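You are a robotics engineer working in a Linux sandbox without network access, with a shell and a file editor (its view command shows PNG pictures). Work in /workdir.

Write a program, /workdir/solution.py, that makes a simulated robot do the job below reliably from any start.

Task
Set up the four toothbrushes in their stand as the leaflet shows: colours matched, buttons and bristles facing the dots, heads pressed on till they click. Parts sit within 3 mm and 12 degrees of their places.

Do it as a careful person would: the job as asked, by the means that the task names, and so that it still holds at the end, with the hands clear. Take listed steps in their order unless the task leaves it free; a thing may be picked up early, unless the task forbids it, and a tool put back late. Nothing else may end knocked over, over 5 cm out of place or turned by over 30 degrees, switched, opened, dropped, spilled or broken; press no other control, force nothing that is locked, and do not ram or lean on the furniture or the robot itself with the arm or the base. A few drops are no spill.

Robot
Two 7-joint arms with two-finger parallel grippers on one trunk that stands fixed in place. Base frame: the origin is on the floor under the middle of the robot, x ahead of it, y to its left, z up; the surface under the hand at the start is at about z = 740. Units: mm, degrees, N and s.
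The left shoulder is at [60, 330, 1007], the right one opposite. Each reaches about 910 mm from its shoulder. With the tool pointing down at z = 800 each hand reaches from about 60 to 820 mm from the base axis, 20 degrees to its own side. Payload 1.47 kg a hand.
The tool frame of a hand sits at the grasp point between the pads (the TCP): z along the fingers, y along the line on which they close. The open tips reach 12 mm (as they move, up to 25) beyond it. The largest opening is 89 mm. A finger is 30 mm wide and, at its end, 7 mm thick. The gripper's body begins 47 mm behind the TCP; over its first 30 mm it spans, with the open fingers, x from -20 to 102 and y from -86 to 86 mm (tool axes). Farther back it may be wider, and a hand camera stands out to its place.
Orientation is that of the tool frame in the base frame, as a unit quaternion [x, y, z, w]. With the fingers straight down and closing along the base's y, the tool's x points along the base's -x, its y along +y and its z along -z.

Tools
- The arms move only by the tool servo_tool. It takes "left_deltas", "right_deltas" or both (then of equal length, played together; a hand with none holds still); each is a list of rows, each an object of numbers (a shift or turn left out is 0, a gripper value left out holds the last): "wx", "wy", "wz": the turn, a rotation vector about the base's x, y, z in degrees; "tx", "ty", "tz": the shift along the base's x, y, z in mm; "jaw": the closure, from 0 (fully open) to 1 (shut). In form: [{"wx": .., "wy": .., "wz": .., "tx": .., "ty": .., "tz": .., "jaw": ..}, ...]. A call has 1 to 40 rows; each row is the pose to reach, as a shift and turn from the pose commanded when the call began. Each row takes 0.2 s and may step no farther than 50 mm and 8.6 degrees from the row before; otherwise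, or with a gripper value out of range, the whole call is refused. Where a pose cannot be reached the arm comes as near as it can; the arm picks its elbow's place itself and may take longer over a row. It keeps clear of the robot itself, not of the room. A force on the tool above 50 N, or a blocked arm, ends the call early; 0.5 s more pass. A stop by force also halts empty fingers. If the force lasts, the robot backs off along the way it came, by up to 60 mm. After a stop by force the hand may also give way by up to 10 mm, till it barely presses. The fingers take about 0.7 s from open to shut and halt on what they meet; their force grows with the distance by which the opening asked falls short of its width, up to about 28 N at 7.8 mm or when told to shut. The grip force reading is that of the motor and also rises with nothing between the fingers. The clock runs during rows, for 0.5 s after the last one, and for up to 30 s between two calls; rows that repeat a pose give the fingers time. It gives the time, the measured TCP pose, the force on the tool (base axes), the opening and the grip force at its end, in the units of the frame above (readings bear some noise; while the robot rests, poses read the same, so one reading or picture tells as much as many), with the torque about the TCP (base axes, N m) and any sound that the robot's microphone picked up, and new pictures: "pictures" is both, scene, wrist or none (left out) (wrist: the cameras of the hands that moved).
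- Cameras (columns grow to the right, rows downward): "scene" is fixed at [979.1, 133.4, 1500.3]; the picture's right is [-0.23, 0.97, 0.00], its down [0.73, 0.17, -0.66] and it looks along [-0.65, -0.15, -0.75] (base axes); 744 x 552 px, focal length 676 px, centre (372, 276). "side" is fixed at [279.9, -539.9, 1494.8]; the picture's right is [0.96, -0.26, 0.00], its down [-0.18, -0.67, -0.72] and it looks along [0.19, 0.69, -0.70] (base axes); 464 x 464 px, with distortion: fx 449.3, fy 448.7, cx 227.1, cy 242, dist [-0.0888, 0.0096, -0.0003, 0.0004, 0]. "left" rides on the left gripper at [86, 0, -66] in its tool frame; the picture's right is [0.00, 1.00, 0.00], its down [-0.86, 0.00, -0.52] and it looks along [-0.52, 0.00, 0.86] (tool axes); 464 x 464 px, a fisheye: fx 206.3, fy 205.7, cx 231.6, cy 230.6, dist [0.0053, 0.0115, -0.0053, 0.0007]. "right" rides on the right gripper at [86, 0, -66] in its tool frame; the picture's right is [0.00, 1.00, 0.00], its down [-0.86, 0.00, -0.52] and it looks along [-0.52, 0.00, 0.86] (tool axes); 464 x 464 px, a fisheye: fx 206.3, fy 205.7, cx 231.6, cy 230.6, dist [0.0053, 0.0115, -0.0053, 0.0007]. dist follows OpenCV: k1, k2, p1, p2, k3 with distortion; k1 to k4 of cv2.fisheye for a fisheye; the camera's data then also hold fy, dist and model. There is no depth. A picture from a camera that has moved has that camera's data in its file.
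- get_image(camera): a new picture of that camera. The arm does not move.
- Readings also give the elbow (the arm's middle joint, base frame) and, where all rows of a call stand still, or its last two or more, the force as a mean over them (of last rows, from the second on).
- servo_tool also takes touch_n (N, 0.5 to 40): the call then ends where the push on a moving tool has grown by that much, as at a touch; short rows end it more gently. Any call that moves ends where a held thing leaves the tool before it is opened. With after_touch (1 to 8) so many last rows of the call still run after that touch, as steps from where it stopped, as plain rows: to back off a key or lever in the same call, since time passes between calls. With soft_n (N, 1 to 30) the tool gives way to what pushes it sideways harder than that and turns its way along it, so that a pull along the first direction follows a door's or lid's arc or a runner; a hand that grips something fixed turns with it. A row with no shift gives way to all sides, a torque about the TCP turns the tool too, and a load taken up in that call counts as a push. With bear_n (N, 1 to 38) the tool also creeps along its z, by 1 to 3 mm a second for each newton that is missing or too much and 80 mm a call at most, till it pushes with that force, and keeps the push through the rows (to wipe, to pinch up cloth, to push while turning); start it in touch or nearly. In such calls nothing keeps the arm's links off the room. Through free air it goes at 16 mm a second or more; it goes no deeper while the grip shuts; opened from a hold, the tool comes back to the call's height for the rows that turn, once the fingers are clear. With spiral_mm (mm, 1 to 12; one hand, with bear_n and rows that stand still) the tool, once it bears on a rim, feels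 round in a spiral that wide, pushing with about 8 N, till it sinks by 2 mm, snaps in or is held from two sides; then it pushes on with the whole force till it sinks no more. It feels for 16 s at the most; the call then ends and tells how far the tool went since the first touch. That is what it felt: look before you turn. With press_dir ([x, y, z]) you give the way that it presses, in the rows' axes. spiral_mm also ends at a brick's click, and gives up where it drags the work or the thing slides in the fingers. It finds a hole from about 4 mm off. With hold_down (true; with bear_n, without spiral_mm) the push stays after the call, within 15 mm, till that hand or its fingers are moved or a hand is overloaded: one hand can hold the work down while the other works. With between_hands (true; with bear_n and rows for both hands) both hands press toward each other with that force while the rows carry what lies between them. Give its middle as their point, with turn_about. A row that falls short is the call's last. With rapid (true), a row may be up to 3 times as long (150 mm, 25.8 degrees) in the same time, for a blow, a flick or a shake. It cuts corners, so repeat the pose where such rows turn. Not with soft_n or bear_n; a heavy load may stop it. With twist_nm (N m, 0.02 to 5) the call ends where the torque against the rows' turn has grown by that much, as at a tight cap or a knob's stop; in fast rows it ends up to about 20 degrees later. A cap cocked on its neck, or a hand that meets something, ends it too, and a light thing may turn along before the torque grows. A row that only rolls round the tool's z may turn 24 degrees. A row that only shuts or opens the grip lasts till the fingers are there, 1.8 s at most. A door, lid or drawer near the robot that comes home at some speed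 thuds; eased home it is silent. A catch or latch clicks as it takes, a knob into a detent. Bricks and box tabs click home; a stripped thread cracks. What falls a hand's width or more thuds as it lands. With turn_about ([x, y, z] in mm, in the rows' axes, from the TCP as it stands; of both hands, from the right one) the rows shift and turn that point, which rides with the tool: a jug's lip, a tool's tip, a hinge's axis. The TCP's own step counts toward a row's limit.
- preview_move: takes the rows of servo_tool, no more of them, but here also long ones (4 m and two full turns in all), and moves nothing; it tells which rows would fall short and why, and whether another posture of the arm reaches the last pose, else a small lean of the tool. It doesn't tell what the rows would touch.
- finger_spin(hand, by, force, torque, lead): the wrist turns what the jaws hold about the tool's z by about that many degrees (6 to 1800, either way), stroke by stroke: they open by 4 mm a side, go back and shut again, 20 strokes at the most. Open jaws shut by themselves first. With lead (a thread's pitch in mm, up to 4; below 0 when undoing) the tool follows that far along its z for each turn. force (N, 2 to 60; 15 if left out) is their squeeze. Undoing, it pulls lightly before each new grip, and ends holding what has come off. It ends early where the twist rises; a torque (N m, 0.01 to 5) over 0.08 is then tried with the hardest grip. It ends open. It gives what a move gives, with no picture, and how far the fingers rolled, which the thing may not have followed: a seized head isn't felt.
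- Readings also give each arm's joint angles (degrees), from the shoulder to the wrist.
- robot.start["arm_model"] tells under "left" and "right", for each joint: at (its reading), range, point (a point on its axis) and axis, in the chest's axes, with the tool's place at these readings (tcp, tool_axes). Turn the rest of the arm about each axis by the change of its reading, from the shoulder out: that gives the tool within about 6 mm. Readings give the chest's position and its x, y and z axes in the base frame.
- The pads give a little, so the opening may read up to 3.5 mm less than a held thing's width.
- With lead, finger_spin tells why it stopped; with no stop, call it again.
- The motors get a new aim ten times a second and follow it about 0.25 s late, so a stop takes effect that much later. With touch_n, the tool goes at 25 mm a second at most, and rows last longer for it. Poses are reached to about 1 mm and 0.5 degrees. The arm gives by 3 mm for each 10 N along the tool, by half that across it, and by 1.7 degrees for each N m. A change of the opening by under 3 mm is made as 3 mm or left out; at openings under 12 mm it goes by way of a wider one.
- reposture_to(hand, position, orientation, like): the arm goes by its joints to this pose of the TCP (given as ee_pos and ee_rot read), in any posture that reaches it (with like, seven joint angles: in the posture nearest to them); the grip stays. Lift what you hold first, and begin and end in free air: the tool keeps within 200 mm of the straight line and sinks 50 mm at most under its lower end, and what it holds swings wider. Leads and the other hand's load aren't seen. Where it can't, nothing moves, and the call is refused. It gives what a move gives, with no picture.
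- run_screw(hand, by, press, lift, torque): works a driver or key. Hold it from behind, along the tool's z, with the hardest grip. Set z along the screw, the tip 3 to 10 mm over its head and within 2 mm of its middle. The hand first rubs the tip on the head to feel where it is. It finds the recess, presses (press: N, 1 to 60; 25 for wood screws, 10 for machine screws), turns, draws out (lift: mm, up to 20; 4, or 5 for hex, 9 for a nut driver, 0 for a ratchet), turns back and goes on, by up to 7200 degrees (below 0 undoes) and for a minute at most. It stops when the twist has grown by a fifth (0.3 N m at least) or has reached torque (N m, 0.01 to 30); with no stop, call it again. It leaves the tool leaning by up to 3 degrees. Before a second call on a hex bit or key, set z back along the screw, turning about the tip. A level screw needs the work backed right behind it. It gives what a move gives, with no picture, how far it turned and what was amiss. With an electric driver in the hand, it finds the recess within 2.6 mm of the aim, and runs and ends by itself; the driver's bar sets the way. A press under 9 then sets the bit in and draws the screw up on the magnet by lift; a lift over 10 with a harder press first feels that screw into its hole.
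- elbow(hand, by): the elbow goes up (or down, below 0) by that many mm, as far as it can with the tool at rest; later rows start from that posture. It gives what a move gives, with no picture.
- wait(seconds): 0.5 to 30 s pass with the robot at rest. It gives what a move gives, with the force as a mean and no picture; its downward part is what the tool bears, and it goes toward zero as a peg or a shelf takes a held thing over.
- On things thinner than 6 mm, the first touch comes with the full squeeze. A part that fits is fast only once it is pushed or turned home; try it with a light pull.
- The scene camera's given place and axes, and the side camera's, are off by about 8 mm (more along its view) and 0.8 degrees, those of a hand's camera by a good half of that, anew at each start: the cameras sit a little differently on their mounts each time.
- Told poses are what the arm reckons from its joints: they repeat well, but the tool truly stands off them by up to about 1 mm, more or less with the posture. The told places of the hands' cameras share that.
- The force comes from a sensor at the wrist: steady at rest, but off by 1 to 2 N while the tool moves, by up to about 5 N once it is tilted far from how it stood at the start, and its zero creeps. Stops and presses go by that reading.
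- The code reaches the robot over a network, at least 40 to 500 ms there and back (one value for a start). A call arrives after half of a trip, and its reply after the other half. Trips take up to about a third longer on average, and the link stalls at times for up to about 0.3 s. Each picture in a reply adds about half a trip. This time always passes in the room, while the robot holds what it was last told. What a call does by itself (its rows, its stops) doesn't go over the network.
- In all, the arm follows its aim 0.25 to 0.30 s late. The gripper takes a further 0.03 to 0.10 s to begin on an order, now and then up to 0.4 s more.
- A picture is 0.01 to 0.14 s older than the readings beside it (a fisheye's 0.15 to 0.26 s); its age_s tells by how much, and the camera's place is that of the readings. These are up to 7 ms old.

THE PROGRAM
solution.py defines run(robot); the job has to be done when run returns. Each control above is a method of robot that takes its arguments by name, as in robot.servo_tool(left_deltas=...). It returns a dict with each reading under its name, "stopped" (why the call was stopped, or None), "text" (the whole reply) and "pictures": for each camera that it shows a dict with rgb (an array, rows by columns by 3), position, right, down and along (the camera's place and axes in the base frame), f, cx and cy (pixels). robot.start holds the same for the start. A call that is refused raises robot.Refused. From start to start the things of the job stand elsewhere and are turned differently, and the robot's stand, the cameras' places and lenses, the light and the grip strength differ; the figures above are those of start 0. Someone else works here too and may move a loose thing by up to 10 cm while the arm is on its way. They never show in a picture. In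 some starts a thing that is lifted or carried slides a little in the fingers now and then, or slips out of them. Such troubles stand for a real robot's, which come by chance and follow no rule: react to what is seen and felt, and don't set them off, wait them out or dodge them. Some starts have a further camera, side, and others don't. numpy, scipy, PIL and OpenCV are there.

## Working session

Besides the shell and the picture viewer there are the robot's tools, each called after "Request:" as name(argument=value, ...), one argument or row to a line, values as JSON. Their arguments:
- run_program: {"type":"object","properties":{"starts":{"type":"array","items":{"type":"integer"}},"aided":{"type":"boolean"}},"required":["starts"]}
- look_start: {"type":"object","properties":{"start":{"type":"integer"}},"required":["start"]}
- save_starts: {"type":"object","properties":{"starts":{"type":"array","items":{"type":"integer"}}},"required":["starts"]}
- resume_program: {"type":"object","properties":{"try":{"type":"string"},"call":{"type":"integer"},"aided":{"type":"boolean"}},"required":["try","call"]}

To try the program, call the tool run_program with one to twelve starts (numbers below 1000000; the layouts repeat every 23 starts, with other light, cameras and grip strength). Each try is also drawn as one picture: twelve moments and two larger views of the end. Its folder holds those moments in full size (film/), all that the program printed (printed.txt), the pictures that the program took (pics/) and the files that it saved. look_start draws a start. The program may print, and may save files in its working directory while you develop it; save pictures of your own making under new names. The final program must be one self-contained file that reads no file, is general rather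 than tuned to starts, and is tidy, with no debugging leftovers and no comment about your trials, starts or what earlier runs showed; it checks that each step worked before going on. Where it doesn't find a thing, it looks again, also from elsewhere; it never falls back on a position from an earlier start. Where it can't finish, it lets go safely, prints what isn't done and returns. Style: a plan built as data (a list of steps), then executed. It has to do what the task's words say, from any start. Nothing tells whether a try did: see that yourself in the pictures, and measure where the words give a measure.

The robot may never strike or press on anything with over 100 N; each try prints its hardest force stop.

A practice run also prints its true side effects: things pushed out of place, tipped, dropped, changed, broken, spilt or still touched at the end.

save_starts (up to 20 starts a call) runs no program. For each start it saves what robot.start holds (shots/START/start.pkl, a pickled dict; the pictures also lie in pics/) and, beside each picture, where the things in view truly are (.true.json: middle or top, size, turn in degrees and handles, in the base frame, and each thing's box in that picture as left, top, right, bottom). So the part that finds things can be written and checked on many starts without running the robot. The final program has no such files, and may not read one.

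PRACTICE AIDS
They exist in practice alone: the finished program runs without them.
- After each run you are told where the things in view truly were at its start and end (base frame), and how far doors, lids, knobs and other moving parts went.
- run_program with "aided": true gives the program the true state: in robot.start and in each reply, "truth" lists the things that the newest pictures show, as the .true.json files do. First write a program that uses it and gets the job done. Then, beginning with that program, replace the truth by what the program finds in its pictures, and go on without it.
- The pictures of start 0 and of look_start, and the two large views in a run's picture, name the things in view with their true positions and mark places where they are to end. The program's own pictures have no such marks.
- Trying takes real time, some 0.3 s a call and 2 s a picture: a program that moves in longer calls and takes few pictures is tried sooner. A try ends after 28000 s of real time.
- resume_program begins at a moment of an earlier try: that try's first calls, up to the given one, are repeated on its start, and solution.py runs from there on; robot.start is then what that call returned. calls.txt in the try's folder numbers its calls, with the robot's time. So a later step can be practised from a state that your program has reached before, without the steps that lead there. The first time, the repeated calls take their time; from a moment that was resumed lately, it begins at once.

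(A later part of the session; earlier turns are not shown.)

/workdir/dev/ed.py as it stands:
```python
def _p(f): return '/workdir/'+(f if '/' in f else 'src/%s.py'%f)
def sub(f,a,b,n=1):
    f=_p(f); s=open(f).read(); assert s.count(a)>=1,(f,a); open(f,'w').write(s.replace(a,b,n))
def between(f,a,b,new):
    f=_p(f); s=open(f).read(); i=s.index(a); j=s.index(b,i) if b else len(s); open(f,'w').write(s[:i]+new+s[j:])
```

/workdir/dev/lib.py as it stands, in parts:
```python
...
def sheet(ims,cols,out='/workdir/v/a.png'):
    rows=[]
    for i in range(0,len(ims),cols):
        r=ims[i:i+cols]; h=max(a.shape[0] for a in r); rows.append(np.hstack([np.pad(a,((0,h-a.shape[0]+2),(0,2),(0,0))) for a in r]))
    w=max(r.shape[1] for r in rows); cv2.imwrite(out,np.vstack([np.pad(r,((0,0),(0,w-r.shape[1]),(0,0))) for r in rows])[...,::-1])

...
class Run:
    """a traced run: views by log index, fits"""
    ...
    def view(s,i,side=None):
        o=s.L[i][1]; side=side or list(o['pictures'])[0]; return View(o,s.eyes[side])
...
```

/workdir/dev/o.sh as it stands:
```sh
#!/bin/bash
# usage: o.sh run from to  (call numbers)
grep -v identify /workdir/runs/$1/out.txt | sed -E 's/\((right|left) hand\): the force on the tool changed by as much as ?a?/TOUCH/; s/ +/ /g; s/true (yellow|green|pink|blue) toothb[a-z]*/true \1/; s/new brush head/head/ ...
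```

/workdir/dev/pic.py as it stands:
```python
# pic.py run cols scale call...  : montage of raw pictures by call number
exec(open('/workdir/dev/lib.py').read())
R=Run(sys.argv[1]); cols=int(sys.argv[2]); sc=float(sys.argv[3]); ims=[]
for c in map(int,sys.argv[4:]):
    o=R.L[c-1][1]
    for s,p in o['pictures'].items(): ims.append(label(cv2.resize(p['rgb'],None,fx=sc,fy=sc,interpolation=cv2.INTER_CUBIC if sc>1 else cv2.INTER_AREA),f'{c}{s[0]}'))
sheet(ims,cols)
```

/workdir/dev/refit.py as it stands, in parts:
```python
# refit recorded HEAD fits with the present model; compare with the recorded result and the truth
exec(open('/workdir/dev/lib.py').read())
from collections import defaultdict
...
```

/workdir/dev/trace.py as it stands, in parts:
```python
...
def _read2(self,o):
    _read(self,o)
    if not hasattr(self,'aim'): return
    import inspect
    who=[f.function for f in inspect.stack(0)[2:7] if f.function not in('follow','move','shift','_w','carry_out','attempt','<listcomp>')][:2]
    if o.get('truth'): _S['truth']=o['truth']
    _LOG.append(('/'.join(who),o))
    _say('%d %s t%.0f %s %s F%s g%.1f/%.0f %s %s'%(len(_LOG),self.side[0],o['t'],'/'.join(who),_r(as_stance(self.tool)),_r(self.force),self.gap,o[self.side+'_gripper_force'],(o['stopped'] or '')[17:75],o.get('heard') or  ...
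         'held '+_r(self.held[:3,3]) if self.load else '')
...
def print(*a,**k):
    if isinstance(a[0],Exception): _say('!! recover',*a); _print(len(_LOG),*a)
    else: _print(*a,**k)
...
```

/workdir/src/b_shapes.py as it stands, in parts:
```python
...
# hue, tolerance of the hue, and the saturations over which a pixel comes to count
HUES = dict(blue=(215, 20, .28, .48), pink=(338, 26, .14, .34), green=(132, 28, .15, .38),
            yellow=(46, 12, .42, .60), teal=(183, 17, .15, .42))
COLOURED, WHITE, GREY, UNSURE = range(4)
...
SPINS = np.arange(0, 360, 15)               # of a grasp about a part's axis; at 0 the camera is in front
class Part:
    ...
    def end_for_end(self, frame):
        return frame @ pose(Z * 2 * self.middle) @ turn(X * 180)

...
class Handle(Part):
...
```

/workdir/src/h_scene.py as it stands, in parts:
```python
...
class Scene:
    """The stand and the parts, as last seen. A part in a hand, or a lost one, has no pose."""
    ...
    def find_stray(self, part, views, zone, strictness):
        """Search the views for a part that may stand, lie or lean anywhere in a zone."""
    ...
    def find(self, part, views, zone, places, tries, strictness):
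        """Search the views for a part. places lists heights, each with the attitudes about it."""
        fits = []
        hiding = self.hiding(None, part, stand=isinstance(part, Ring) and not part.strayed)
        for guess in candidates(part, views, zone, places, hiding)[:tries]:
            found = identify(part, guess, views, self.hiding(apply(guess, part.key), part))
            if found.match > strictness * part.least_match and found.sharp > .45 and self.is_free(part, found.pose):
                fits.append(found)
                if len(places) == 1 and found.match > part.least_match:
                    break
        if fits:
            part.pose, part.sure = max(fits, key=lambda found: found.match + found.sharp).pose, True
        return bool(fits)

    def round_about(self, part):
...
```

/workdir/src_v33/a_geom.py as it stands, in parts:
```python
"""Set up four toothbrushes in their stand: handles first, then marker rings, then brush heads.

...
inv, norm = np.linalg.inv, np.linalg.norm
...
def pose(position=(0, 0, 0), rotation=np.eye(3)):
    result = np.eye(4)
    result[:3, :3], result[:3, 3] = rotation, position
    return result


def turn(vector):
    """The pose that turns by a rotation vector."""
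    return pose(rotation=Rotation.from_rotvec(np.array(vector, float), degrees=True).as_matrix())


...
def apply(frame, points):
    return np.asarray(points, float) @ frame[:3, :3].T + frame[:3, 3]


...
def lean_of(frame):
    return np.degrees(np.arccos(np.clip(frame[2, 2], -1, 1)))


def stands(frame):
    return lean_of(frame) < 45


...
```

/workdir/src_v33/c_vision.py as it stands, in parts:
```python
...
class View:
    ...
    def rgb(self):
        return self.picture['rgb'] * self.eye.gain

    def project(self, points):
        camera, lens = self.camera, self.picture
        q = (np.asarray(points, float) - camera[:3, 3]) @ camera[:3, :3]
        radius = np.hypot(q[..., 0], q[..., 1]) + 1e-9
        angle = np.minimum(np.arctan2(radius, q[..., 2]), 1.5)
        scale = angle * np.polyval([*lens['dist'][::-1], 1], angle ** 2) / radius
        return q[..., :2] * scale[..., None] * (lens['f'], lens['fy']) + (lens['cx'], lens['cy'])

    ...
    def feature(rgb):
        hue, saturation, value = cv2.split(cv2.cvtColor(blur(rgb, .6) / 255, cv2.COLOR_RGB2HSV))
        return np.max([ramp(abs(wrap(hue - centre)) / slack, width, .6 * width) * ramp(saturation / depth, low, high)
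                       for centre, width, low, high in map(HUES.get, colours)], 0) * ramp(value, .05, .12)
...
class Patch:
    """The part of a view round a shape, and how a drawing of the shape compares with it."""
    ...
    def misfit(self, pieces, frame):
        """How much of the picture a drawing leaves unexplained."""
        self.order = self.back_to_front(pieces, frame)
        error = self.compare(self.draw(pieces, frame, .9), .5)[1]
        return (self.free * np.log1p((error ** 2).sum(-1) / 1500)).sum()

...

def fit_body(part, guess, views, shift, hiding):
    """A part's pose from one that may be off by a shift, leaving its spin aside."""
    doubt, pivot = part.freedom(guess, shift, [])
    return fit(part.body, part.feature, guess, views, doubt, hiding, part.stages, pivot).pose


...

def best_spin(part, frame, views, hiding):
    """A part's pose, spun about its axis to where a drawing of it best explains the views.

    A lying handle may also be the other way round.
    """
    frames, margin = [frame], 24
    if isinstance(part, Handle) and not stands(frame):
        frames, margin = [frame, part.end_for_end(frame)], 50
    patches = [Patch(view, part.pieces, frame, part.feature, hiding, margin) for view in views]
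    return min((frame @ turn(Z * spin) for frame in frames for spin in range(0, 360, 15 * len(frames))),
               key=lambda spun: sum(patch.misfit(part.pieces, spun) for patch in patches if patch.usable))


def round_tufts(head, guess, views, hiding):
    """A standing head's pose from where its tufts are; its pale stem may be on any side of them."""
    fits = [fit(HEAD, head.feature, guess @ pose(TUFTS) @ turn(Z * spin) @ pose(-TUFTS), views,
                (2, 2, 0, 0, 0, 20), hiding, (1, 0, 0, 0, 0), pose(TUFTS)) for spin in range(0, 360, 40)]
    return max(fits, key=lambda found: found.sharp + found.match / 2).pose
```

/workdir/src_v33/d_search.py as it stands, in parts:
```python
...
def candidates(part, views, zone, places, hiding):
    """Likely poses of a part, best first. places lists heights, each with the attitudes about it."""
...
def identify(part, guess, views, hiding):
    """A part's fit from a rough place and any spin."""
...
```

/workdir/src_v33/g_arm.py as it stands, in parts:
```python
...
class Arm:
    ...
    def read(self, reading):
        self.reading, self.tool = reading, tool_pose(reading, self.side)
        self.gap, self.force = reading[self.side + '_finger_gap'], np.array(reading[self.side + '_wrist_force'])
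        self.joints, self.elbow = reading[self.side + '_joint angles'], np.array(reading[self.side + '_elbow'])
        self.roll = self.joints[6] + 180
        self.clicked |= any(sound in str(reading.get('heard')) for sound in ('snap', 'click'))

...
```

```bash
cd /workdir; python3 dev/pic.py 023_start72 3 1 306 308 337 338 339; sed -n '/^class Patch/,/^def fit(/p' src/c_vision.py; grep -n "class Run" -A22 dev/lib.py
```

```text
class Patch:
    """The part of a view round a shape, and how a drawing of the shape compares with it."""

    def __init__(self, view, pieces, frame, feature, hiding, margin):
        self.view = view
        uv = view.project(apply(frame, outline(pieces)))
        self.low = np.clip(np.floor(uv.min(0)) - margin, 0, view.size).astype(int)
        high = np.clip(np.ceil(uv.max(0)) + margin, 0, view.size).astype(int)
        window = np.s_[self.low[1]:high[1], self.low[0]:high[0]]
        rgb = view.rgb[window]
        self.free = view.free(hiding(view))[window] if hiding else np.ones(rgb.shape[:2], np.float32)
        self.light = rgb ** 2 / 300
        self.usable = self.free.sum() > 200 and min(self.free.shape) > 8
        if self.usable:
            self.colour = feature(rgb)
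        self.pixels_per_mm = view.picture['f'] / norm(view.camera[:3, 3] - apply(frame, pieces[-1].points[0]))
        self.order = self.back_to_front(pieces, frame)

    def back_to_front(self, pieces, frame):
        sights = apply(inv(frame), self.view.camera[:3, 3]) - [piece.points.mean(0) for piece in pieces]
        facing = [0 if piece.facing is None else np.sign(sight @ piece.facing - .02)
                  for piece, sight in zip(pieces, unit(sights))]
        return np.lexsort((-norm(sights, axis=1), facing))

    def draw(self, pieces, frame, sigma):
        """The share of each label in each pixel, the background last."""
        height, width = self.free.shape
        canvas = np.zeros((height * FINE, width * FINE, 4), np.uint8)
        uv = self.view.project(apply(frame, outline(pieces)))
        uv = np.round(((uv - self.low + .5) * FINE - .5) * 16).astype(np.int32)
        outlines = np.split(uv, np.cumsum([len(piece.points) for piece in pieces]))
        for index in self.order:
            ink = [255 * (label == pieces[index].label) for label in range(4)]
            cv2.fillConvexPoly(canvas, cv2.convexHull(outlines[index]), ink, shift=4)
        share = blur(cv2.resize(canvas, (width, height), interpolation=cv2.INTER_AREA) / np.float32(255), sigma)
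        return np.dstack([share, 1 - share.sum(-1)])

    def compare(self, share, coarse):
        """Each label's local colour, the picture, and the weight of each pixel."""
        sigma = max(coarse, .01)
        weight = self.free * ramp(share[..., UNSURE], .25, .02)
        rgb = blur(self.light, sigma)
        colours = np.zeros(share.shape + (4,), np.float32)
        for label in range(5):
            pure = (weight * share[..., label] ** 4)[..., None]
            mean = (pure * rgb).sum((0, 1)) / (pure.sum() + 1e-6)
            local = blur(np.dstack([pure * rgb, pure]), 2 + coarse)
            colours[..., label, :3] = (local[..., :3] + 1e-3 * mean) / (local[..., 3:] + 1e-3)
        vivid = 250 if coarse else 0
        colours[..., COLOURED, 3] = vivid
        seen = np.dstack([rgb, vivid * blur(self.colour, sigma)])
        expected = np.einsum('hwl,hwlc->hwc', share, colours)
        contrast = 2 * np.einsum('hwl,hwl->hw', share, ((colours - expected[:, :, None]) ** 2).sum(-1))
        contrast /= 1.02 - (share ** 2).sum(-1)
        error = seen - expected
        noise = 3 + .4 * expected[..., :3].sum(-1) + .015 * contrast + (.1 if coarse else .6) * (error ** 2).sum(-1)
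        return colours, error, weight / noise / 12

    def equations(self, drawing, steps, coarse):
        """Normal equations for the unknowns of drawing(change) -> (pieces, frame)."""
        coarse, steps = coarse * self.pixels_per_mm, steps * (1 + coarse)
        sigma = np.hypot(.75, coarse)
        colours, error, weight = self.compare(self.draw(*drawing(0 * steps), sigma), coarse)
        slopes = []
        for step in np.diag(steps):
            change = self.draw(*drawing(step), sigma) - self.draw(*drawing(-step), sigma)
            slopes.append(np.einsum('hwl,hwlc->hwc', change, colours).ravel() / (2 * step.sum()))
        slopes = np.array(slopes)
        weighted = slopes * np.repeat(weight.ravel(), 4)
        return weighted @ slopes.T, weighted @ error.ravel()

    def misfit(self, pieces, frame):
        """How much of the picture a drawing leaves unexplained."""
        self.order = self.back_to_front(pieces, frame)
        error = self.compare(self.draw(pieces, frame, .9), .5)[1]
        return (self.free * np.log1p((error ** 2).sum(-1) / 1500)).sum()

    def agreement(self, pieces, frame):
        """Counts of pixels, each with its total: coloured as drawn, coloured just outside the
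        drawing, and along the outline with the step in brightness that the drawing has."""
        share = self.draw(pieces, frame, .75)
        weight = self.free * (1 - share[..., UNSURE])
        inside = weight * share[..., COLOURED] ** 2
        fringe = weight * (blur(share[..., COLOURED], 2.5) > .1) * (share[..., COLOURED] < .1)
        drawn, seen = np.gradient(share[..., -1]), np.gradient(np.log(blur(self.light, .5) + 10), axis=(0, 1))
        edge = weight * np.hypot(*drawn)
        across = norm(drawn[0][..., None] * seen[0] + drawn[1][..., None] * seen[1], axis=-1) / (np.hypot(*drawn) + 1e-6)
        sharp = ramp(across / (np.hypot(*norm(seen, axis=-1)) + .04), .4, .7)
        return [((total * hit).sum(), total.sum()) for total, hit in
                ((inside, self.colour), (fringe, self.colour), (edge, sharp))]


def fit(pieces, feature, guess, views, doubt, hiding=lambda view: (), stages=(2, 2, 1, .5, 0, 0, 0, 0), pivot=pose()):
34:class Run:
35-    """a traced run: views by log index, fits"""
36-    def __init__(s,run):
37-        s.dir=glob.glob(f'/workdir/runs/{run}')[0]; s.name=os.path.basename(s.dir); s.st,s.L=load(run); s.D=pickle.load(open(s.dir+'/fits.pkl','rb')); s.fits=s.D['fits']
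38-        s.eyes={}
39-        for side,(m,g) in s.D['eyes'].items():
40-            e=Eye(s.st,side); e.mount=m; e.gain=g; s.eyes[side]=e
41-    def view(s,i,side=None):
42-        o=s.L[i][1]; side=side or list(o['pictures'])[0]; return View(o,s.eyes[side])
43-    def inputs(s,f):
44-        views=[s.view(i,side) for i,side in zip(f['views'],f['side'])]
45-        hid={id(v):[np.float64(b) for b in h] for v,h in zip(views,f['hiding'])}
46-        return views,(lambda v:hid.get(id(v),[]))
47-    def truth(s,f,i=None):
48-        n=f['name']; word='stand' if 'STAND' in n else f"{f['colour']} toothbrush" if 'HANDLE' in n else f"{f['colour']} marker" if 'RING' in n else 'head'
49-        T=[t for t in s.L[f['call']-1 if i is None else i][1].get('truth',[]) if word in t['name']]
50-        p=apply(f['fit'][0],Z*(66 if 'HANDLE' in n else 37 if 'HEAD' in n else 0))
51-        return min(T,key=lambda t:norm(np.array(t['centre'])-p)) if T else None
52-def feat(f):
53-    n=f['name']; return printed(*COLOURS) if 'STAND' in n else (Handle if 'HANDLE' in n else Ring if 'RING' in n else Head)(f['colour']).feature
54-def label(I,text):
55-    I=I.copy(); cv2.putText(I,text,(2,12),0,.42,(0,0,0),3); cv2.putText(I,text,(2,12),0,.42,(255,255,0),1); return I
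```

View /workdir/v/a.png

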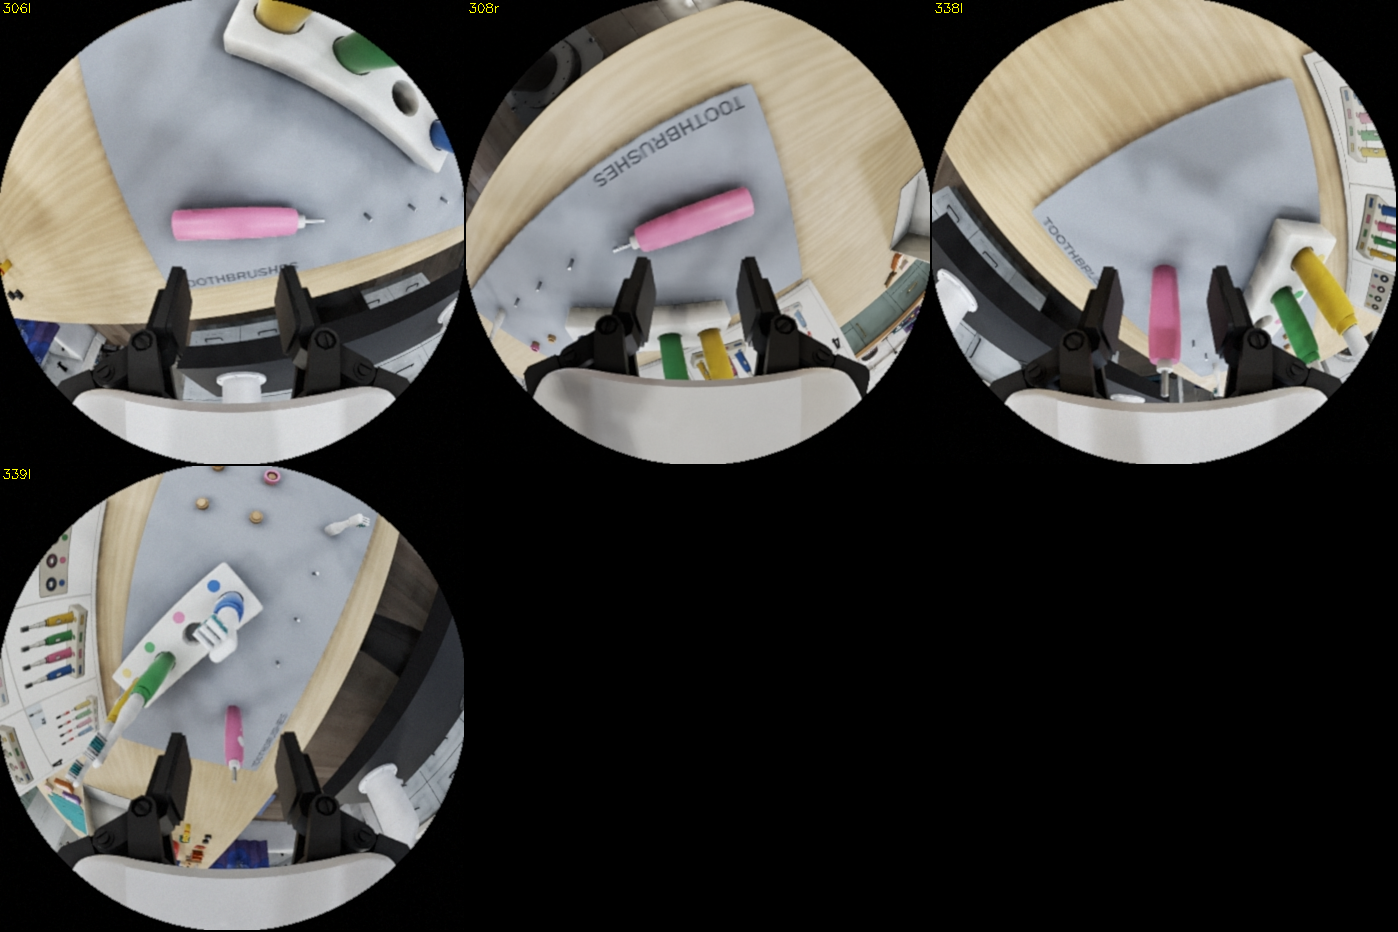

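```bash
cd /workdir; cat > dev/strays.py <<'EOF'
# replay recorded close searches (examine). usage: kind runs...   prints cases with errors
exec(open('/workdir/dev/lib.py').read())
K=dict(handle=Handle,ring=Ring,head=Head)[sys.argv[1]]; n=bad=0; t0=time.time()
for d in sys.argv[2:]:
    R=Run(os.path.basename(d)); last=None
    for r in R.D.get('strays',[]):
        sc=Scene(r['scene']['stand'],r['scene']['colours']); vars(sc).update(r['scene']); p=sc.parts[r['part']]
        if type(p) is not K or len(r['views'])<4: continue
        for q,(a,b,c) in zip(sc.parts,r['parts']): q.pose,q.slot,q.strayed=a,b,c
        word={Handle:f'{p.colour} toothbrush',Ring:f'{p.colour} marker',Head:'brush head'}[K]; mid={Handle:66,Ring:4,Head:37.5}[K]
        T=[t for t in R.L[r['call']-1][1].get('truth',[]) if word in t['name']]
        if not T: continue
        t=min(T,key=lambda t:norm(np.array(t['centre'])-apply(p.pose,Z*mid)))
        if last is not None and norm(np.subtract(t['centre'],last))<3 and not os.environ.get('ALL'): continue
        last=t['centre']; ok=sc.find_stray(p,[R.view(*v) for v in r['views']],r['zone'],1)
        e=lambda F:'none' if F is None else '%.1f/%.0f'%(norm(apply(F,Z*mid)-t['centre']),abs(abs(lean_of(F)-90)-abs(t['tilt']-90)))
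        n+=1; new=e(p.pose if ok else None); wrong=new=='none' or float(new.split('/')[0])>3.5; bad+=wrong
        print(R.name[-2:],r['call'],e(r['found']),new,'up%.1f'%p.pose[2,0] if ok else '','!!'*wrong,end=' | ')
print('\n',n,bad,time.time()-t0)
EOF
cat > /tmp/e4.py <<'EOF'
import sys; sys.path.insert(0,'/workdir/dev')
from ed import *
between('c_vision',"def best_spin(","def round_tufts(",'''def best_spin(part, frame, views, hiding):
    """A part's pose, spun about its axis to where a drawing of it best explains the views."""
    patches = [Patch(view, part.pieces, frame, part.feature, hiding, 24) for view in views]
    return min((frame @ turn(Z * spin) for spin in SPINS),
               key=lambda spun: sum(patch.misfit(part.pieces, spun) for patch in patches if patch.usable))


''')
sub('c_vision',"key=lambda found: found.sharp + found.match / 2).pose","key=lambda found: found.sharp + found.match / 2).pose")
sub('h_scene',"""        for guess in candidates(part, views, zone, places, hiding)[:tries]:
""","""        guesses = candidates(part, views, zone, places, hiding)[:tries]
        while guesses:
            guess = guesses.pop(0)
""")
EOF
python3 - <<'EOF'
exec(open('/tmp/e4.py').read().split("sub('h_scene'")[0])
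sub('h_scene',"""        if fits:
            part.pose, part.sure = max(fits, key=lambda found: found.match + found.sharp).pose, True
        return bool(fits)
""","""        if not fits:
            return False
        best = max(fits, key=merit)
        if isinstance(part, Handle) and not stands(best.pose):
            hiding = self.hiding(apply(best.pose, part.key), part)
            best = max(best, identify(part, part.end_for_end(best.pose), views, hiding), key=merit)
        part.pose, part.sure = best.pose, True
        return True
""")
sub('c_vision',"key=lambda found: found.sharp + found.match / 2).pose","key=merit).pose")
sub('c_vision',"def fit_body(",'''def merit(found):
    return found.sharp + found.match / 2


def fit_body(''')
EOF
(python3 dev/strays.py handle runs/022_* > /tmp/a.txt 2>&1 & python3 dev/strays.py handle runs/023_*; wait; cat /tmp/a.txt)
```

```text
67 59 0.6/0 0.6/0 up-1.0  | 67 75 0.8/1 0.8/1 up-1.0  | 67 116 1.4/0 1.4/0 up-0.7  | 68 30 1.5/8 2.5/2 up-0.9  | 68 72 2.2/0 2.2/0 up1.0  | 68 246 none 31.5/0 up0.8 !! | 68 271 4.5/8 2.7/3 up-0.7  | 68 316 2.1/0 2.1/1 up1.0  | 68 338 1.4/0 1.4/0 up1.0  | 68 447 2.3/0 2.3/0 up-1.0  | 69 74 0.5/1 0.5/1 up0.9  | 69 105 0.9/1 0.9/1 up1.0  | 70 46 0.6/0 0.6/0 up0.0  | 70 417 0.3/1 0.2/1 up-1.0  | 70 433 1.0/1 1.0/1 up-1.0  | 71 59 1.7/1 1.1/1 up-1.0  | 71 75 0.3/0 0.2/1 up1.0  | 72 57 1.0/0 1.3/0 up-1.0  | 72 308 28.6/0 1.4/1 up-1.0  | 72 327 1.7/2 1.5/1 up1.0  | 72 349 0.8/0 0.8/0 up0.0  | 73 48 1.1/0 1.1/0 up0.0  | 73 79 1.3/0 1.2/0 up-1.0  | 
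 23 1 409.25756907463074
59 78 none none  !! | 60 31 0.6/0 0.6/0 up1.0  | 60 49 0.3/0 0.3/0 up1.0  | 60 67 0.2/0 0.2/0 up1.0  | 60 110 1.3/0 1.2/0 up0.8  | 60 128 1.2/1 1.4/4 up1.0  | 60 181 0.5/0 0.7/1 up-1.0  | 60 197 0.5/0 0.5/0 up-1.0  | 61 32 0.9/1 0.9/1 up1.0  | 61 48 0.5/0 0.5/0 up1.0  | 61 117 1.4/0 1.4/0 up0.0  | 62 49 0.7/0 0.7/0 up1.0  | 62 65 0.9/0 0.9/0 up1.0  | 63 42 0.6/0 0.6/0 up0.0  | 63 84 1.7/0 1.7/0 up0.9  | 
 15 1 251.59607768058777
```

```bash
cd /workdir; sh dev/o.sh 023_start68 241 295 | grep "look_from\|stray\|grasp\|measure\|recover the" | cut -c1-150; python3 dev/pic.py 023_start72 2 .8 326 327; cp v/a.png v/b.png;  python3 dev/pic.py 023_start68 2 .8 245 246; python3 -c "
import cv2,numpy as np
a=cv2.imread('v/b.png');b=cv2.imread('v/a.png'); cv2.imwrite('v/a.png',np.hstack([a,b]))"
```

```text
 stray yellow handle 3 [584 -3 772] lean 72 true yellow [576 2] yaw177 tilt90 z[750 777]
245 l t1190 travel/look_from [589.3 -31.1 897.5 -0.2 0.3 75.3] F[-0.2 0.0 -0.5] g49.9/0 
246 l t1197 travel/look_from [574.1 12.5 894.9 -6.3 -10.5 -119.9] F[-0.2 0.2 -0.5] g49.9/0 
 stray yellow handle 5 none
 stray yellow handle 3 [576 1 762] lean 90 true yellow [576 2] yaw177 tilt90 z[750 777]
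251 l t1250 travel/look_from [582.0 -28.2 892.3 -0.0 0.3 75.0] F[-0.4 0.3 -0.3] g49.9/0 
252 l t1257 travel/look_from [566.3 15.0 889.8 -6.5 -10.5 -119.9] F[0.1 0.0 -0.5] g49.9/0 
 stray yellow handle 5 [576 2 760] lean 91 true yellow [576 2] yaw177 tilt90 z[750 777]
 grasp right cost 282 tilt 90 at [1 4 40] to [547 5 762] lean 90
 measure HANDLE [643.5 0.9 759.8] yaw118 lean92.6 d[-0.8 1.3 0.4][0.4 -1.5 0.0] m0.57 s0.60 true yellow [576 2] yaw177 tilt90 z[750 777]
 measure HANDLE [643.8 1.0 759.1] yaw118 lean91.0 d[0.7 -0.1 -0.3][0.1 1.6 -0.0] m0.58 s0.64 true yellow [576 2] yaw177 tilt90 z[750 777]
 stray yellow handle 3 [558 42 750] lean 110 true yellow [562 70] yaw79 tilt90 z[750 777]
269 r t1345 travel/look_from [531.0 63.1 850.6 -0.3 0.0 165.1] F[-0.7 0.1 0.8] g49.9/0 
270 r t1350 travel/look_from [555.7 56.5 850.7 0.1 -0.3 -38.2] F[-0.4 -0.1 0.7] g49.9/0 
271 r t1352 travel/look_from [559.8 55.4 850.0 0.2 -0.0 -14.9] F[-0.6 0.0 0.8] g49.9/0 
 stray yellow handle 5 [561 70 759] lean 82 true yellow [562 70] yaw79 tilt90 z[750 777]
 grasp left cost 58 tilt 24 at [-3 5 87] to [580 188 751] lean 0
 measure HANDLE [546.4 6.4 748.0] yaw136 lean78.4 d[0.5 -1.0 0.4][-1.1 -1.6 -0.0] m0.18 s0.85 true yellow [562 70] yaw79 tilt90 z[750 777]
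!! recover the yellow handle is not where it was
 stray yellow handle 3 [560 68 767] lean 88 true yellow [562 70] yaw79 tilt90 z[750 777]
280 r t1417 travel/look_from [557.5 54.9 862.0 -0.0 -0.1 -15.1] F[-0.6 0.2 0.6] g49.9/0 
282 l t1423 travel/look_from [399.5 430.0 1059.5 -0.0 0.3 70.2] F[-0.3 0.1 -0.5] g88.7/0 
283 l t1427 travel/look_from [528.2 63.0 826.8 0.2 -0.1 164.7] F[-0.1 0.1 -0.3] g49.9/0 
 stray yellow handle 5 [556 58 769] lean 61 true yellow [562 70] yaw79 tilt90 z[750 777]
 grasp left cost 67 tilt 32 at [-4 4 87] to [628 188 751] lean 0
 measure HANDLE [580.0 131.8 741.8] yaw-52 lean71.9 d[1.3 0.8 5.0][1.4 -1.7 -0.0] m0.57 s0.65 true yellow [562 70] yaw79 tilt90 z[750 777]
!! recover the yellow handle is not where it was
 stray yellow handle 3 [561 69 762] lean 85 true yellow [562 70] yaw79 tilt90 z[750 777]
289 r t1487 travel/look_from [557.8 55.5 855.9 0.1 -0.1 -15.1] F[-0.8 0.1 0.7] g49.9/0 
290 r t1492 travel/look_from [532.9 62.5 855.7 -0.0 0.1 -171.6] F[-0.8 0.1 0.6] g49.9/0 
291 r t1494 travel/look_from [529.1 63.5 856.2 0.0 0.2 165.1] F[-0.9 0.1 0.7] g49.9/0 
 stray yellow handle 5 [561 49 734] lean 119 true yellow [562 70] yaw79 tilt90 z[750 777]
 grasp right cost 271 tilt 107 at [0 4 8] to [618 -49 762] lean 90
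 measure HANDLE [566.9 98.6 767.4] yaw176 lean122.3 d[0.5 -2.0 0.6][2.6 -1.4 0.0] m0.41 s0.63 true yellow [562 70] yaw79 tilt90 z[750 777]
!! recover the yellow handle is not where it was
```

View /workdir/v/a.png

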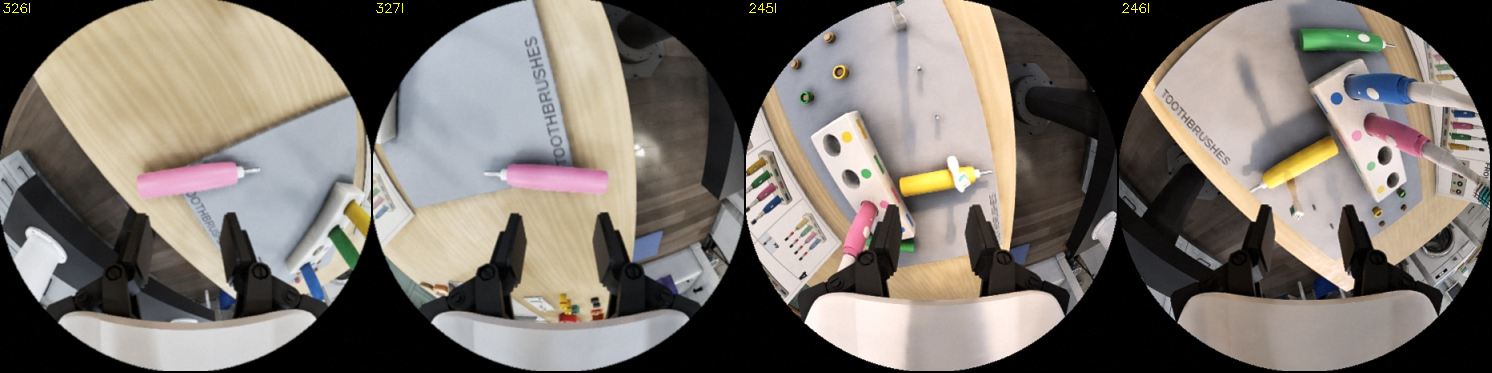

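```bash
cd /workdir; sed -n '/^def tinted/,/^def gripper_boxes/p' src/c_vision.py | head -60; cat > /tmp/d.py <<'EOF'
exec(open('/workdir/dev/lib.py').read())
ims=[]
for run,calls,col in (('023_start68',(270,271,283),'yellow'),('023_start72',(326,327),'pink')):
    R=Run(run)
    for c in calls:
        v=R.view(c-1); f=Handle(col).feature(v.rgb); t=[t for t in R.L[c-1][1]['truth'] if col+' toothbrush' in t['name']][0]
        uv=v.project(np.array([t['centre']],float))[0].astype(int); hsv=cv2.cvtColor(v.rgb/255,cv2.COLOR_RGB2HSV)
        print(col,c,[(tuple(v.rgb[uv[1]+d,uv[0]].astype(int).tolist()),int(hsv[uv[1]+d,uv[0],0]),round(float(hsv[uv[1]+d,uv[0],1]),2)) for d in(-8,0,8)])
        w=np.s_[max(uv[1]-60,0):uv[1]+60,uv[0]-110:uv[0]+110]
        ims.append(np.vstack([v.rgb[w].clip(0,255),np.dstack([f[w]*255]*3)]).astype(np.uint8))
sheet(ims,5,'/workdir/v/a.png')
EOF
python3 /tmp/d.py
```

```text
def tinted(*colours, depth=1.0, slack=1.0):
    """A feature: how surely each pixel has one of the colours, from 0 to 1."""
    def feature(rgb):
        hue, saturation, value = cv2.split(cv2.cvtColor(blur(rgb, .6) / 255, cv2.COLOR_RGB2HSV))
        return np.max([ramp(abs(wrap(hue - centre)) / slack, width, .6 * width) * ramp(saturation / depth, low, high)
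                       for centre, width, low, high in map(HUES.get, colours)], 0) * ramp(value, .05, .12)
    return feature


def printed(*colours):
    """A feature for marks printed on white: their colours against the lightest that is near."""
    tint = tinted(*colours, depth=.55, slack=1.8)
    return lambda rgb: tint(255 * rgb / (cv2.dilate(blur(rgb, 1), np.ones((25, 25), np.uint8)) + 5))


def bristled(rgb):
    """A feature: the teal of the tufts, judged against the whitest that is near."""
    white = blur(rgb * (rgb.min(-1, keepdims=True) / 255 + .05) ** 8, 4) + 1e-12
    return tinted('teal', depth=.45, slack=1.3)(rgb * white.mean(-1, keepdims=True) / white)


def pale(rgb):
    """A feature: how far each pixel stands out white from what lies round it."""
    least = np.clip(rgb.min(-1), 0, 255).astype(np.uint8)
    return ramp(blur(least.astype(np.float32), .7) / (cv2.medianBlur(least, 51) + 5.), 1, 1.25)


# ------------------------------------------------------------- fitting a shape to the pictures

FINE = 5                                    # drawing resolution, in steps per pixel
Fit = namedtuple('Fit', 'pose spread match sharp')


class Patch:
    """The part of a view round a shape, and how a drawing of the shape compares with it."""

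    def __init__(self, view, pieces, frame, feature, hiding, margin):
        self.view = view
        uv = view.project(apply(frame, outline(pieces)))
        self.low = np.clip(np.floor(uv.min(0)) - margin, 0, view.size).astype(int)
        high = np.clip(np.ceil(uv.max(0)) + margin, 0, view.size).astype(int)
        window = np.s_[self.low[1]:high[1], self.low[0]:high[0]]
        rgb = view.rgb[window]
        self.free = view.free(hiding(view))[window] if hiding else np.ones(rgb.shape[:2], np.float32)
        self.light = rgb ** 2 / 300
        self.usable = self.free.sum() > 200 and min(self.free.shape) > 8
        if self.usable:
            self.colour = feature(rgb)
        self.pixels_per_mm = view.picture['f'] / norm(view.camera[:3, 3] - apply(frame, pieces[-1].points[0]))
        self.order = self.back_to_front(pieces, frame)

    def back_to_front(self, pieces, frame):
        sights = apply(inv(frame), self.view.camera[:3, 3]) - [piece.points.mean(0) for piece in pieces]
        facing = [0 if piece.facing is None else np.sign(sight @ piece.facing - .02)
                  for piece, sight in zip(pieces, unit(sights))]
        return np.lexsort((-norm(sights, axis=1), facing))

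    def draw(self, pieces, frame, sigma):
        """The share of each label in each pixel, the background last."""
        height, width = self.free.shapeTraceback (most recent call last):
  File "/tmp/d.py", line 6, in <module>
    v=R.view(c-1); f=Handle(col).feature(v.rgb); t=[t for t in R.L[c-1][1]['truth'] if col+' toothbrush' in t['name']][0]
  File "<string>", line 42, in view
IndexError: list index out of range
```

View /workdir/v/a.png

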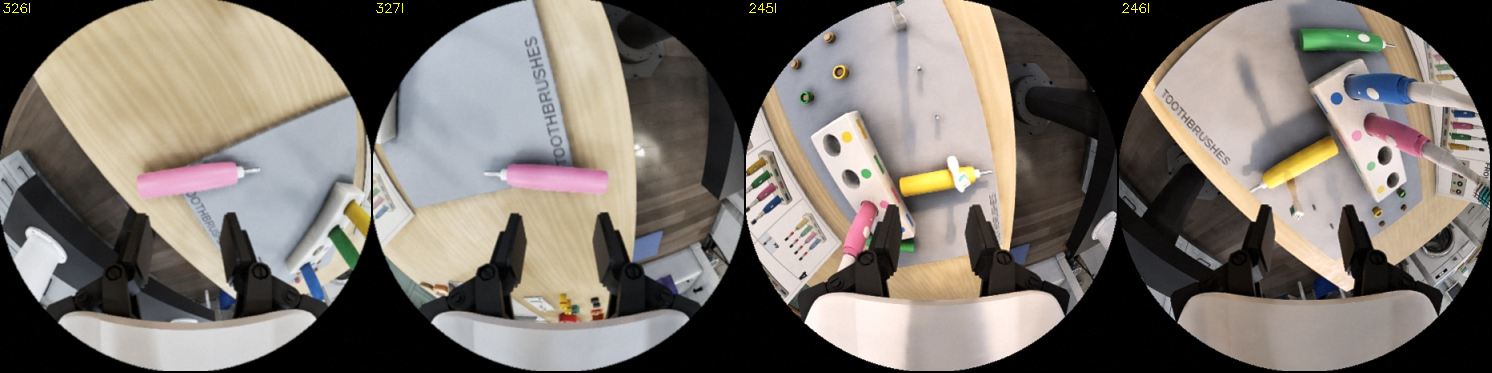

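```bash
cd /workdir; sed -i 's/(270,271,283)/(269,271,283)/' /tmp/d.py; python3 /tmp/d.py
```

```text
yellow 269 [((205, 182, 56), 50, 0.73), ((227, 207, 71), 52, 0.69), ((227, 206, 66), 52, 0.71)]
yellow 271 [((234, 205, 59), 50, 0.75), ((239, 228, 78), 56, 0.67), ((239, 230, 78), 56, 0.67)]
yellow 283 [((245, 224, 69), 53, 0.72), ((245, 246, 82), 60, 0.66), ((244, 247, 80), 61, 0.67)]
pink 326 [((227, 154, 191), 329, 0.32), ((235, 174, 206), 328, 0.26), ((239, 188, 219), 323, 0.22)]
pink 327 [((207, 136, 177), 325, 0.34), ((230, 170, 205), 325, 0.26), ((238, 180, 211), 328, 0.25)]
```

View /workdir/v/a.png

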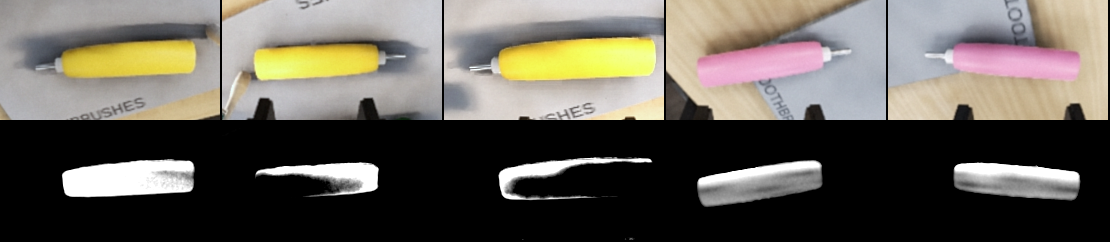

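```bash
cd /workdir; python3 - <<'EOF'
import sys; sys.path.insert(0,'dev')
from ed import *
sub('b_shapes',"pink=(338, 26, .14, .34)","pink=(335, 28, .14, .28)")
sub('b_shapes',"yellow=(46, 12, .42, .60)","yellow=(52, 19, .42, .60)")
EOF
cat dev/sv.py | head -30; (ALL=1 python3 dev/strays.py handle runs/023_start68 > /tmp/a.txt 2>&1 & python3 dev/strays.py handle runs/023_start72 runs/022_start59; python3 dev/strays.py ring runs/023_* ; wait; cat /tmp/a.txt)
```

```text
# offline: survey part finding vs truth. usage: sv.py kinds run...
exec(open('/workdir/dev/lib.py').read())
sys.path.insert(0,'/workdir/dev'); from layouts import layout
def survey_inputs(R):
    f=[f for f in R.fits if f['who']=='measure_stand'][0]
    idx=[i for i in range(f['call']) if R.L[i][1].get('pictures')][1:]
    views=[R.view(i) for i in idx]
    T={}
    for w,o in R.L[:f['call']]:
        for t in o.get('truth') or []: T[(t['name'],tuple(t['centre']))]=t
    T=list(T.values())
    st=f['fit'][0]; cols=search_stand(views[-5:],ZONE,st[2,3])[1]
    return views,Scene(st,cols),T
def err(p,T):
    w=type(p).__name__.lower()
    c=[t for t in T if w in t['name'] and (w=='head' or p.colour in t['name'])]
    t=min(c,key=lambda t:norm(np.array(t['centre'][:2])-p.pose[:2,3]))
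    return norm(np.array(t['centre'][:2])-p.pose[:2,3]),wrap(yaw_of(p.pose)-t['yaw']+90)*p.keyed,t
if __name__=='__main__':
  for run in sys.argv[2:]:
    R=Run(run); views,sc,T=survey_inputs(R); out=''; t0=time.time()
    FS=[]; _id=identify
    def identify(*a): f=_id(*a); FS.append(f); return f
    for p in sc.parts:
        if type(p).__name__[:2] not in sys.argv[1]:
            w=type(p).__name__.lower(); c=[t for t in T if w in t['name'] and (w=='head' or p.colour in t['name'])]
            if w!='head': p.pose=tpose(c[0])
            continue
        n=len(FS)
        if sc.find(p,views,ZONE,[(sc.board+p.perch+p.key[2],[pose(-p.key)])],4):
72 57 1.0/0 0.9/1 up-1.0  | 72 308 28.6/0 1.3/1 up-1.0  | 72 327 1.7/2 1.5/1 up-1.0  | 72 349 0.8/0 0.8/0 up0.0  | 59 78 none none  !! | 
 5 1 75.62351846694946
67 183 0.5/0 0.5/0 up0.0  | 67 250 0.6/9 0.6/8 up-0.1  | 67 262 1.0/8 1.0/9 up-0.0  | 67 279 0.9/0 0.8/0 up0.0  | 67 450 0.9/0 0.9/0 up0.0  | 68 488 0.6/0 0.7/8 up0.1  | 69 157 1.8/13 1.5/9 up-0.0  | 69 168 1.2/9 1.3/9 up-0.0  | 70 120 1.3/0 1.3/0 up0.0  | 70 473 269.5/44 269.5/44 up0.7 !! | 71 130 1.5/0 1.5/0 up0.0  | 71 142 1.1/0 1.1/0 up0.0  | 71 168 1.3/0 1.3/0 up0.0  | 71 193 0.3/0 0.4/0 up0.0  | 71 221 0.7/0 0.7/0 up0.0  | 73 160 1.3/5 1.7/8 up1.0  | 73 214 201.6/38 201.6/38 up0.6 !! | 73 376 1.9/1 1.8/3 up1.0  | 73 395 0.8/0 0.9/0 up0.0  | 73 414 1.1/0 1.1/0 up0.0  | 
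 20 2 34.77449989318848
68 30 1.5/8 0.8/1 up-1.0  | 68 35 0.8/0 2.3/22 up-0.5  | 68 42 27.4/28 none  !! | 68 52 32.7/21 27.8/1 up-1.0 !! | 68 58 30.9/14 10.4/10 up-1.0 !! | 68 72 2.2/0 2.2/0 up1.0  | 68 77 2.1/1 2.1/1 up1.0  | 68 82 2.2/0 2.2/0 up1.0  | 68 88 2.3/0 2.2/0 up1.0  | 68 94 2.3/1 2.3/1 up1.0  | 68 101 2.2/0 2.2/0 up1.0  | 68 246 none 1.7/1 up-1.0  | 68 252 3.2/1 1.7/0 up-0.9  | 68 271 4.5/8 1.0/1 up-1.0  | 68 283 15.1/29 1.4/0 up-1.0  | 68 291 35.8/29 1.1/1 up-1.0  | 68 299 24.9/32 1.4/4 up-1.0  | 68 316 2.1/0 2.1/1 up1.0  | 68 338 1.4/0 1.4/0 up1.0  | 68 447 2.3/0 2.3/0 up-1.0  | 
 20 3 328.6211247444153
```

```bash
cd /workdir; g(){ sh dev/o.sh $1 $2 $3 | grep -v "look_at\|look_from\|/use\|raise_elbow\|search\|stray .* 3 " | cut -c1-140; }; g 023_start71 130 134;  g 023_start71 143 148; g 023_start67 250 255; g 023_start67 262 272
```

```text
 stray blue ring 5 [672 -94 756] lean 0 true blue [672 -93] yaw-110 tilt0 z[752 760]
== take blue ring slot 0
 grasp right cost 9 tilt 16 at [0 0 6] final
131 r t496 travel/close_on [675.3 -100.5 839.8 14.3 6.9 117.1] F[-0.3 0.2 -0.4] g26.9/0 
 measure RING [672.2 -94.6 752.0] yaw42 lean0.0 d[0.0 -0.2 0.0][0.0 0.0 -0.0] m0.95 s0.91 true blue [672 -93] yaw-110 tilt0 z[752 760]
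 measure RING [672.2 -94.7 752.1] yaw42 lean0.0 d[-0.0 -0.1 0.1][0.0 0.0 -0.0] m0.95 s0.91 true blue [672 -93] yaw-110 tilt0 z[752 760]
132 r t497 close_on/take [675.5 -100.5 832.0 14.5 6.9 117.1] F[-0.1 -0.2 -0.7] g26.9/0 
133 r t500 close_on/take [675.2 -100.4 782.1 14.3 6.9 117.1] F[0.0 -0.1 -0.8] g26.9/0 
 measure RING [672.3 -94.7 752.1] yaw42 lean0.0 d[0.1 -0.0 0.0][0.0 0.0 -0.0] m0.92 s0.80 true blue [672 -93] yaw-110 tilt0 z[752 760]
134 r t502 close_on/take [675.2 -100.5 782.4 14.3 6.9 117.1] F[-0.2 -0.5 1.1] g0.0/23 
!! recover the blue ring has not been caught
143 r t535 travel/close_on [679.8 -84.8 841.6 11.0 11.7 138.0] F[0.0 0.2 -0.7] g26.9/0 
 measure RING [679.2 -84.2 752.0] yaw108 lean0.0 d[0.3 -0.5 -0.0][0.0 0.0 0.0] m0.95 s0.91 true blue [678 -84] yaw-171 tilt0 z[752 760]
 measure RING [679.3 -84.3 752.1] yaw108 lean0.0 d[-0.1 -0.1 0.1][0.0 0.0 0.0] m0.95 s0.91 true blue [678 -84] yaw-171 tilt0 z[752 760]
144 r t536 close_on/take [680.7 -83.8 835.1 11.1 11.5 138.0] F[-0.2 0.3 -0.3] g26.9/0 
145 r t539 close_on/take [680.3 -84.5 783.4 11.0 11.7 138.0] F[0.0 0.1 -0.4] g26.9/0 
 measure RING [679.2 -84.3 751.9] yaw108 lean0.0 d[0.0 0.1 -0.3][0.0 0.0 0.0] m0.91 s0.90 true blue [678 -84] yaw-171 tilt0 z[752 760]
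146 r t540 close_on [679.9 -85.3 783.6 11.0 11.7 138.0] F[0.1 0.0 -0.7] g26.9/0 
147 r t541 close_on/take [680.7 -85.4 786.1 10.9 11.4 138.0] F[-0.8 -0.8 3.8] g0.0/22 
!! recover the blue ring has not been caught
148 r t542 recover [679.9 -85.0 818.7 11.0 11.6 138.0] F[-0.3 0.2 -0.1] g0.0/22 (right hand): the held thing left the tool; the commanded 
!! recover the right arm did not get through
 stray yellow ring 5 [508 -82 756] lean 9 true yellow marker [508 -82] yaw176 tilt0 z[752 760]
== take yellow ring slot 3
 grasp right cost 71 tilt 32 at [4 4 10] to [496 -124 752] lean 0
251 r t933 travel/close_on [508.8 -86.8 842.8 23.5 -0.2 86.5] F[0.2 -0.2 0.0] g26.9/0 
 measure RING [507.9 -83.7 752.7] yaw42 lean8.9 d[-0.2 -0.7 0.2][0.0 -0.0 0.0] m0.92 s0.93 true yellow marker [508 -82] yaw176 tilt0 z[752 7
 measure RING [507.8 -83.9 752.8] yaw42 lean8.9 d[-0.2 -0.1 0.1][0.0 -0.0 0.0] m0.92 s0.93 true yellow marker [508 -82] yaw176 tilt0 z[752 7
252 r t934 close_on/take [508.9 -87.0 834.9 23.5 -0.2 86.5] F[0.5 0.0 0.1] g26.9/0 
253 r t937 close_on/take [508.9 -87.4 785.4 23.5 -0.2 86.5] F[0.6 -0.1 0.3] g26.9/0 
 measure RING [507.6 -83.2 751.8] yaw42 lean8.9 d[0.5 0.7 -0.9][0.0 -0.0 0.0] m0.91 s0.94 true yellow marker [508 -82] yaw176 tilt0 z[752 76
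254 r t938 close_on [508.1 -86.5 784.3 23.5 -0.2 86.5] F[0.6 -0.1 0.1] g26.9/0 
255 r t940 close_on/take [508.7 -86.9 785.3 23.5 -0.2 86.5] F[0.2 -0.4 2.8] g0.0/22 
!! recover the yellow ring has not been caught
 stray yellow ring 5 [509 -77 756] lean 8 true yellow marker [509 -76] yaw-158 tilt0 z[752 760]
== take yellow ring slot 3
 grasp right cost 97 tilt 48 at [4 0 12] to [496 -124 752] lean 0
263 r t980 travel/close_on [510.0 -93.4 882.6 28.7 0.8 -141.6] F[0.7 -0.2 -0.1] g26.9/0 
264 r t984 travel/close_on [509.6 -87.5 841.2 39.6 1.2 -90.2] F[0.3 -0.1 0.0] g26.9/0 
 measure RING [508.8 -77.2 752.6] yaw90 lean8.4 d[0.2 -0.2 0.2][0.0 -0.0 -0.0] m0.90 s0.92 true yellow marker [509 -76] yaw-158 tilt0 z[752 
 measure RING [508.7 -77.2 753.1] yaw90 lean8.4 d[-0.0 0.1 0.5][0.0 -0.0 -0.0] m0.89 s0.92 true yellow marker [509 -76] yaw-158 tilt0 z[752 
265 r t985 close_on/take [509.9 -87.5 834.2 39.6 1.0 -90.2] F[0.4 0.3 -0.1] g26.9/0 
266 r t988 close_on/take [509.5 -87.1 783.7 39.6 1.2 -90.2] F[0.3 -0.2 0.0] g26.9/0 
 measure RING [508.5 -77.0 753.5] yaw90 lean8.4 d[0.1 0.2 0.4][0.0 -0.0 -0.0] m0.93 s0.95 true yellow marker [509 -76] yaw-158 tilt0 z[752 7
267 r t989 close_on [509.5 -87.1 783.8 39.6 1.2 -90.2] F[0.4 -0.4 0.1] g26.9/0 
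268 r t991 close_on/take [508.6 -87.0 783.9 39.6 1.2 -90.2] F[0.5 0.0 -0.1] g0.0/22 (right hand): the held thing left the tool; the commande
!! recover the right arm did not get through
269 r t993 recover [507.9 -86.5 843.9 39.5 1.1 -90.3] F[0.4 0.0 0.1] g0.0/22 
== take yellow ring slot 3
 grasp right cost 96 tilt 48 at [4 0 12] to [496 -124 752] lean 0
270 r t1002 travel/close_on [508.3 -87.3 842.2 39.4 0.6 -90.5] F[0.2 0.1 -0.1] g26.9/0 
 measure RING [509.8 -69.7 752.6] yaw90 lean8.4 d[7.3 -1.3 0.2][0.0 -0.0 -0.0] m0.86 s0.91 true yellow marker [511 -69] yaw-97 tilt0 z[752 7
 measure RING [509.8 -69.6 752.6] yaw90 lean8.4 d[0.1 0.0 0.0][0.0 -0.0 -0.0] m0.86 s0.91 true yellow marker [511 -69] yaw-97 tilt0 z[752 76
271 r t1003 close_on/take [509.9 -79.3 833.2 39.4 0.6 -90.5] F[0.7 -0.5 0.1] g26.9/0 
272 r t1005 close_on/take [509.9 -79.7 802.7 39.6 0.5 -90.3] F[-1.0 -0.6 1.4] g26.9/0 TOUCH 
!! recover the yellow ring cannot be got at
```

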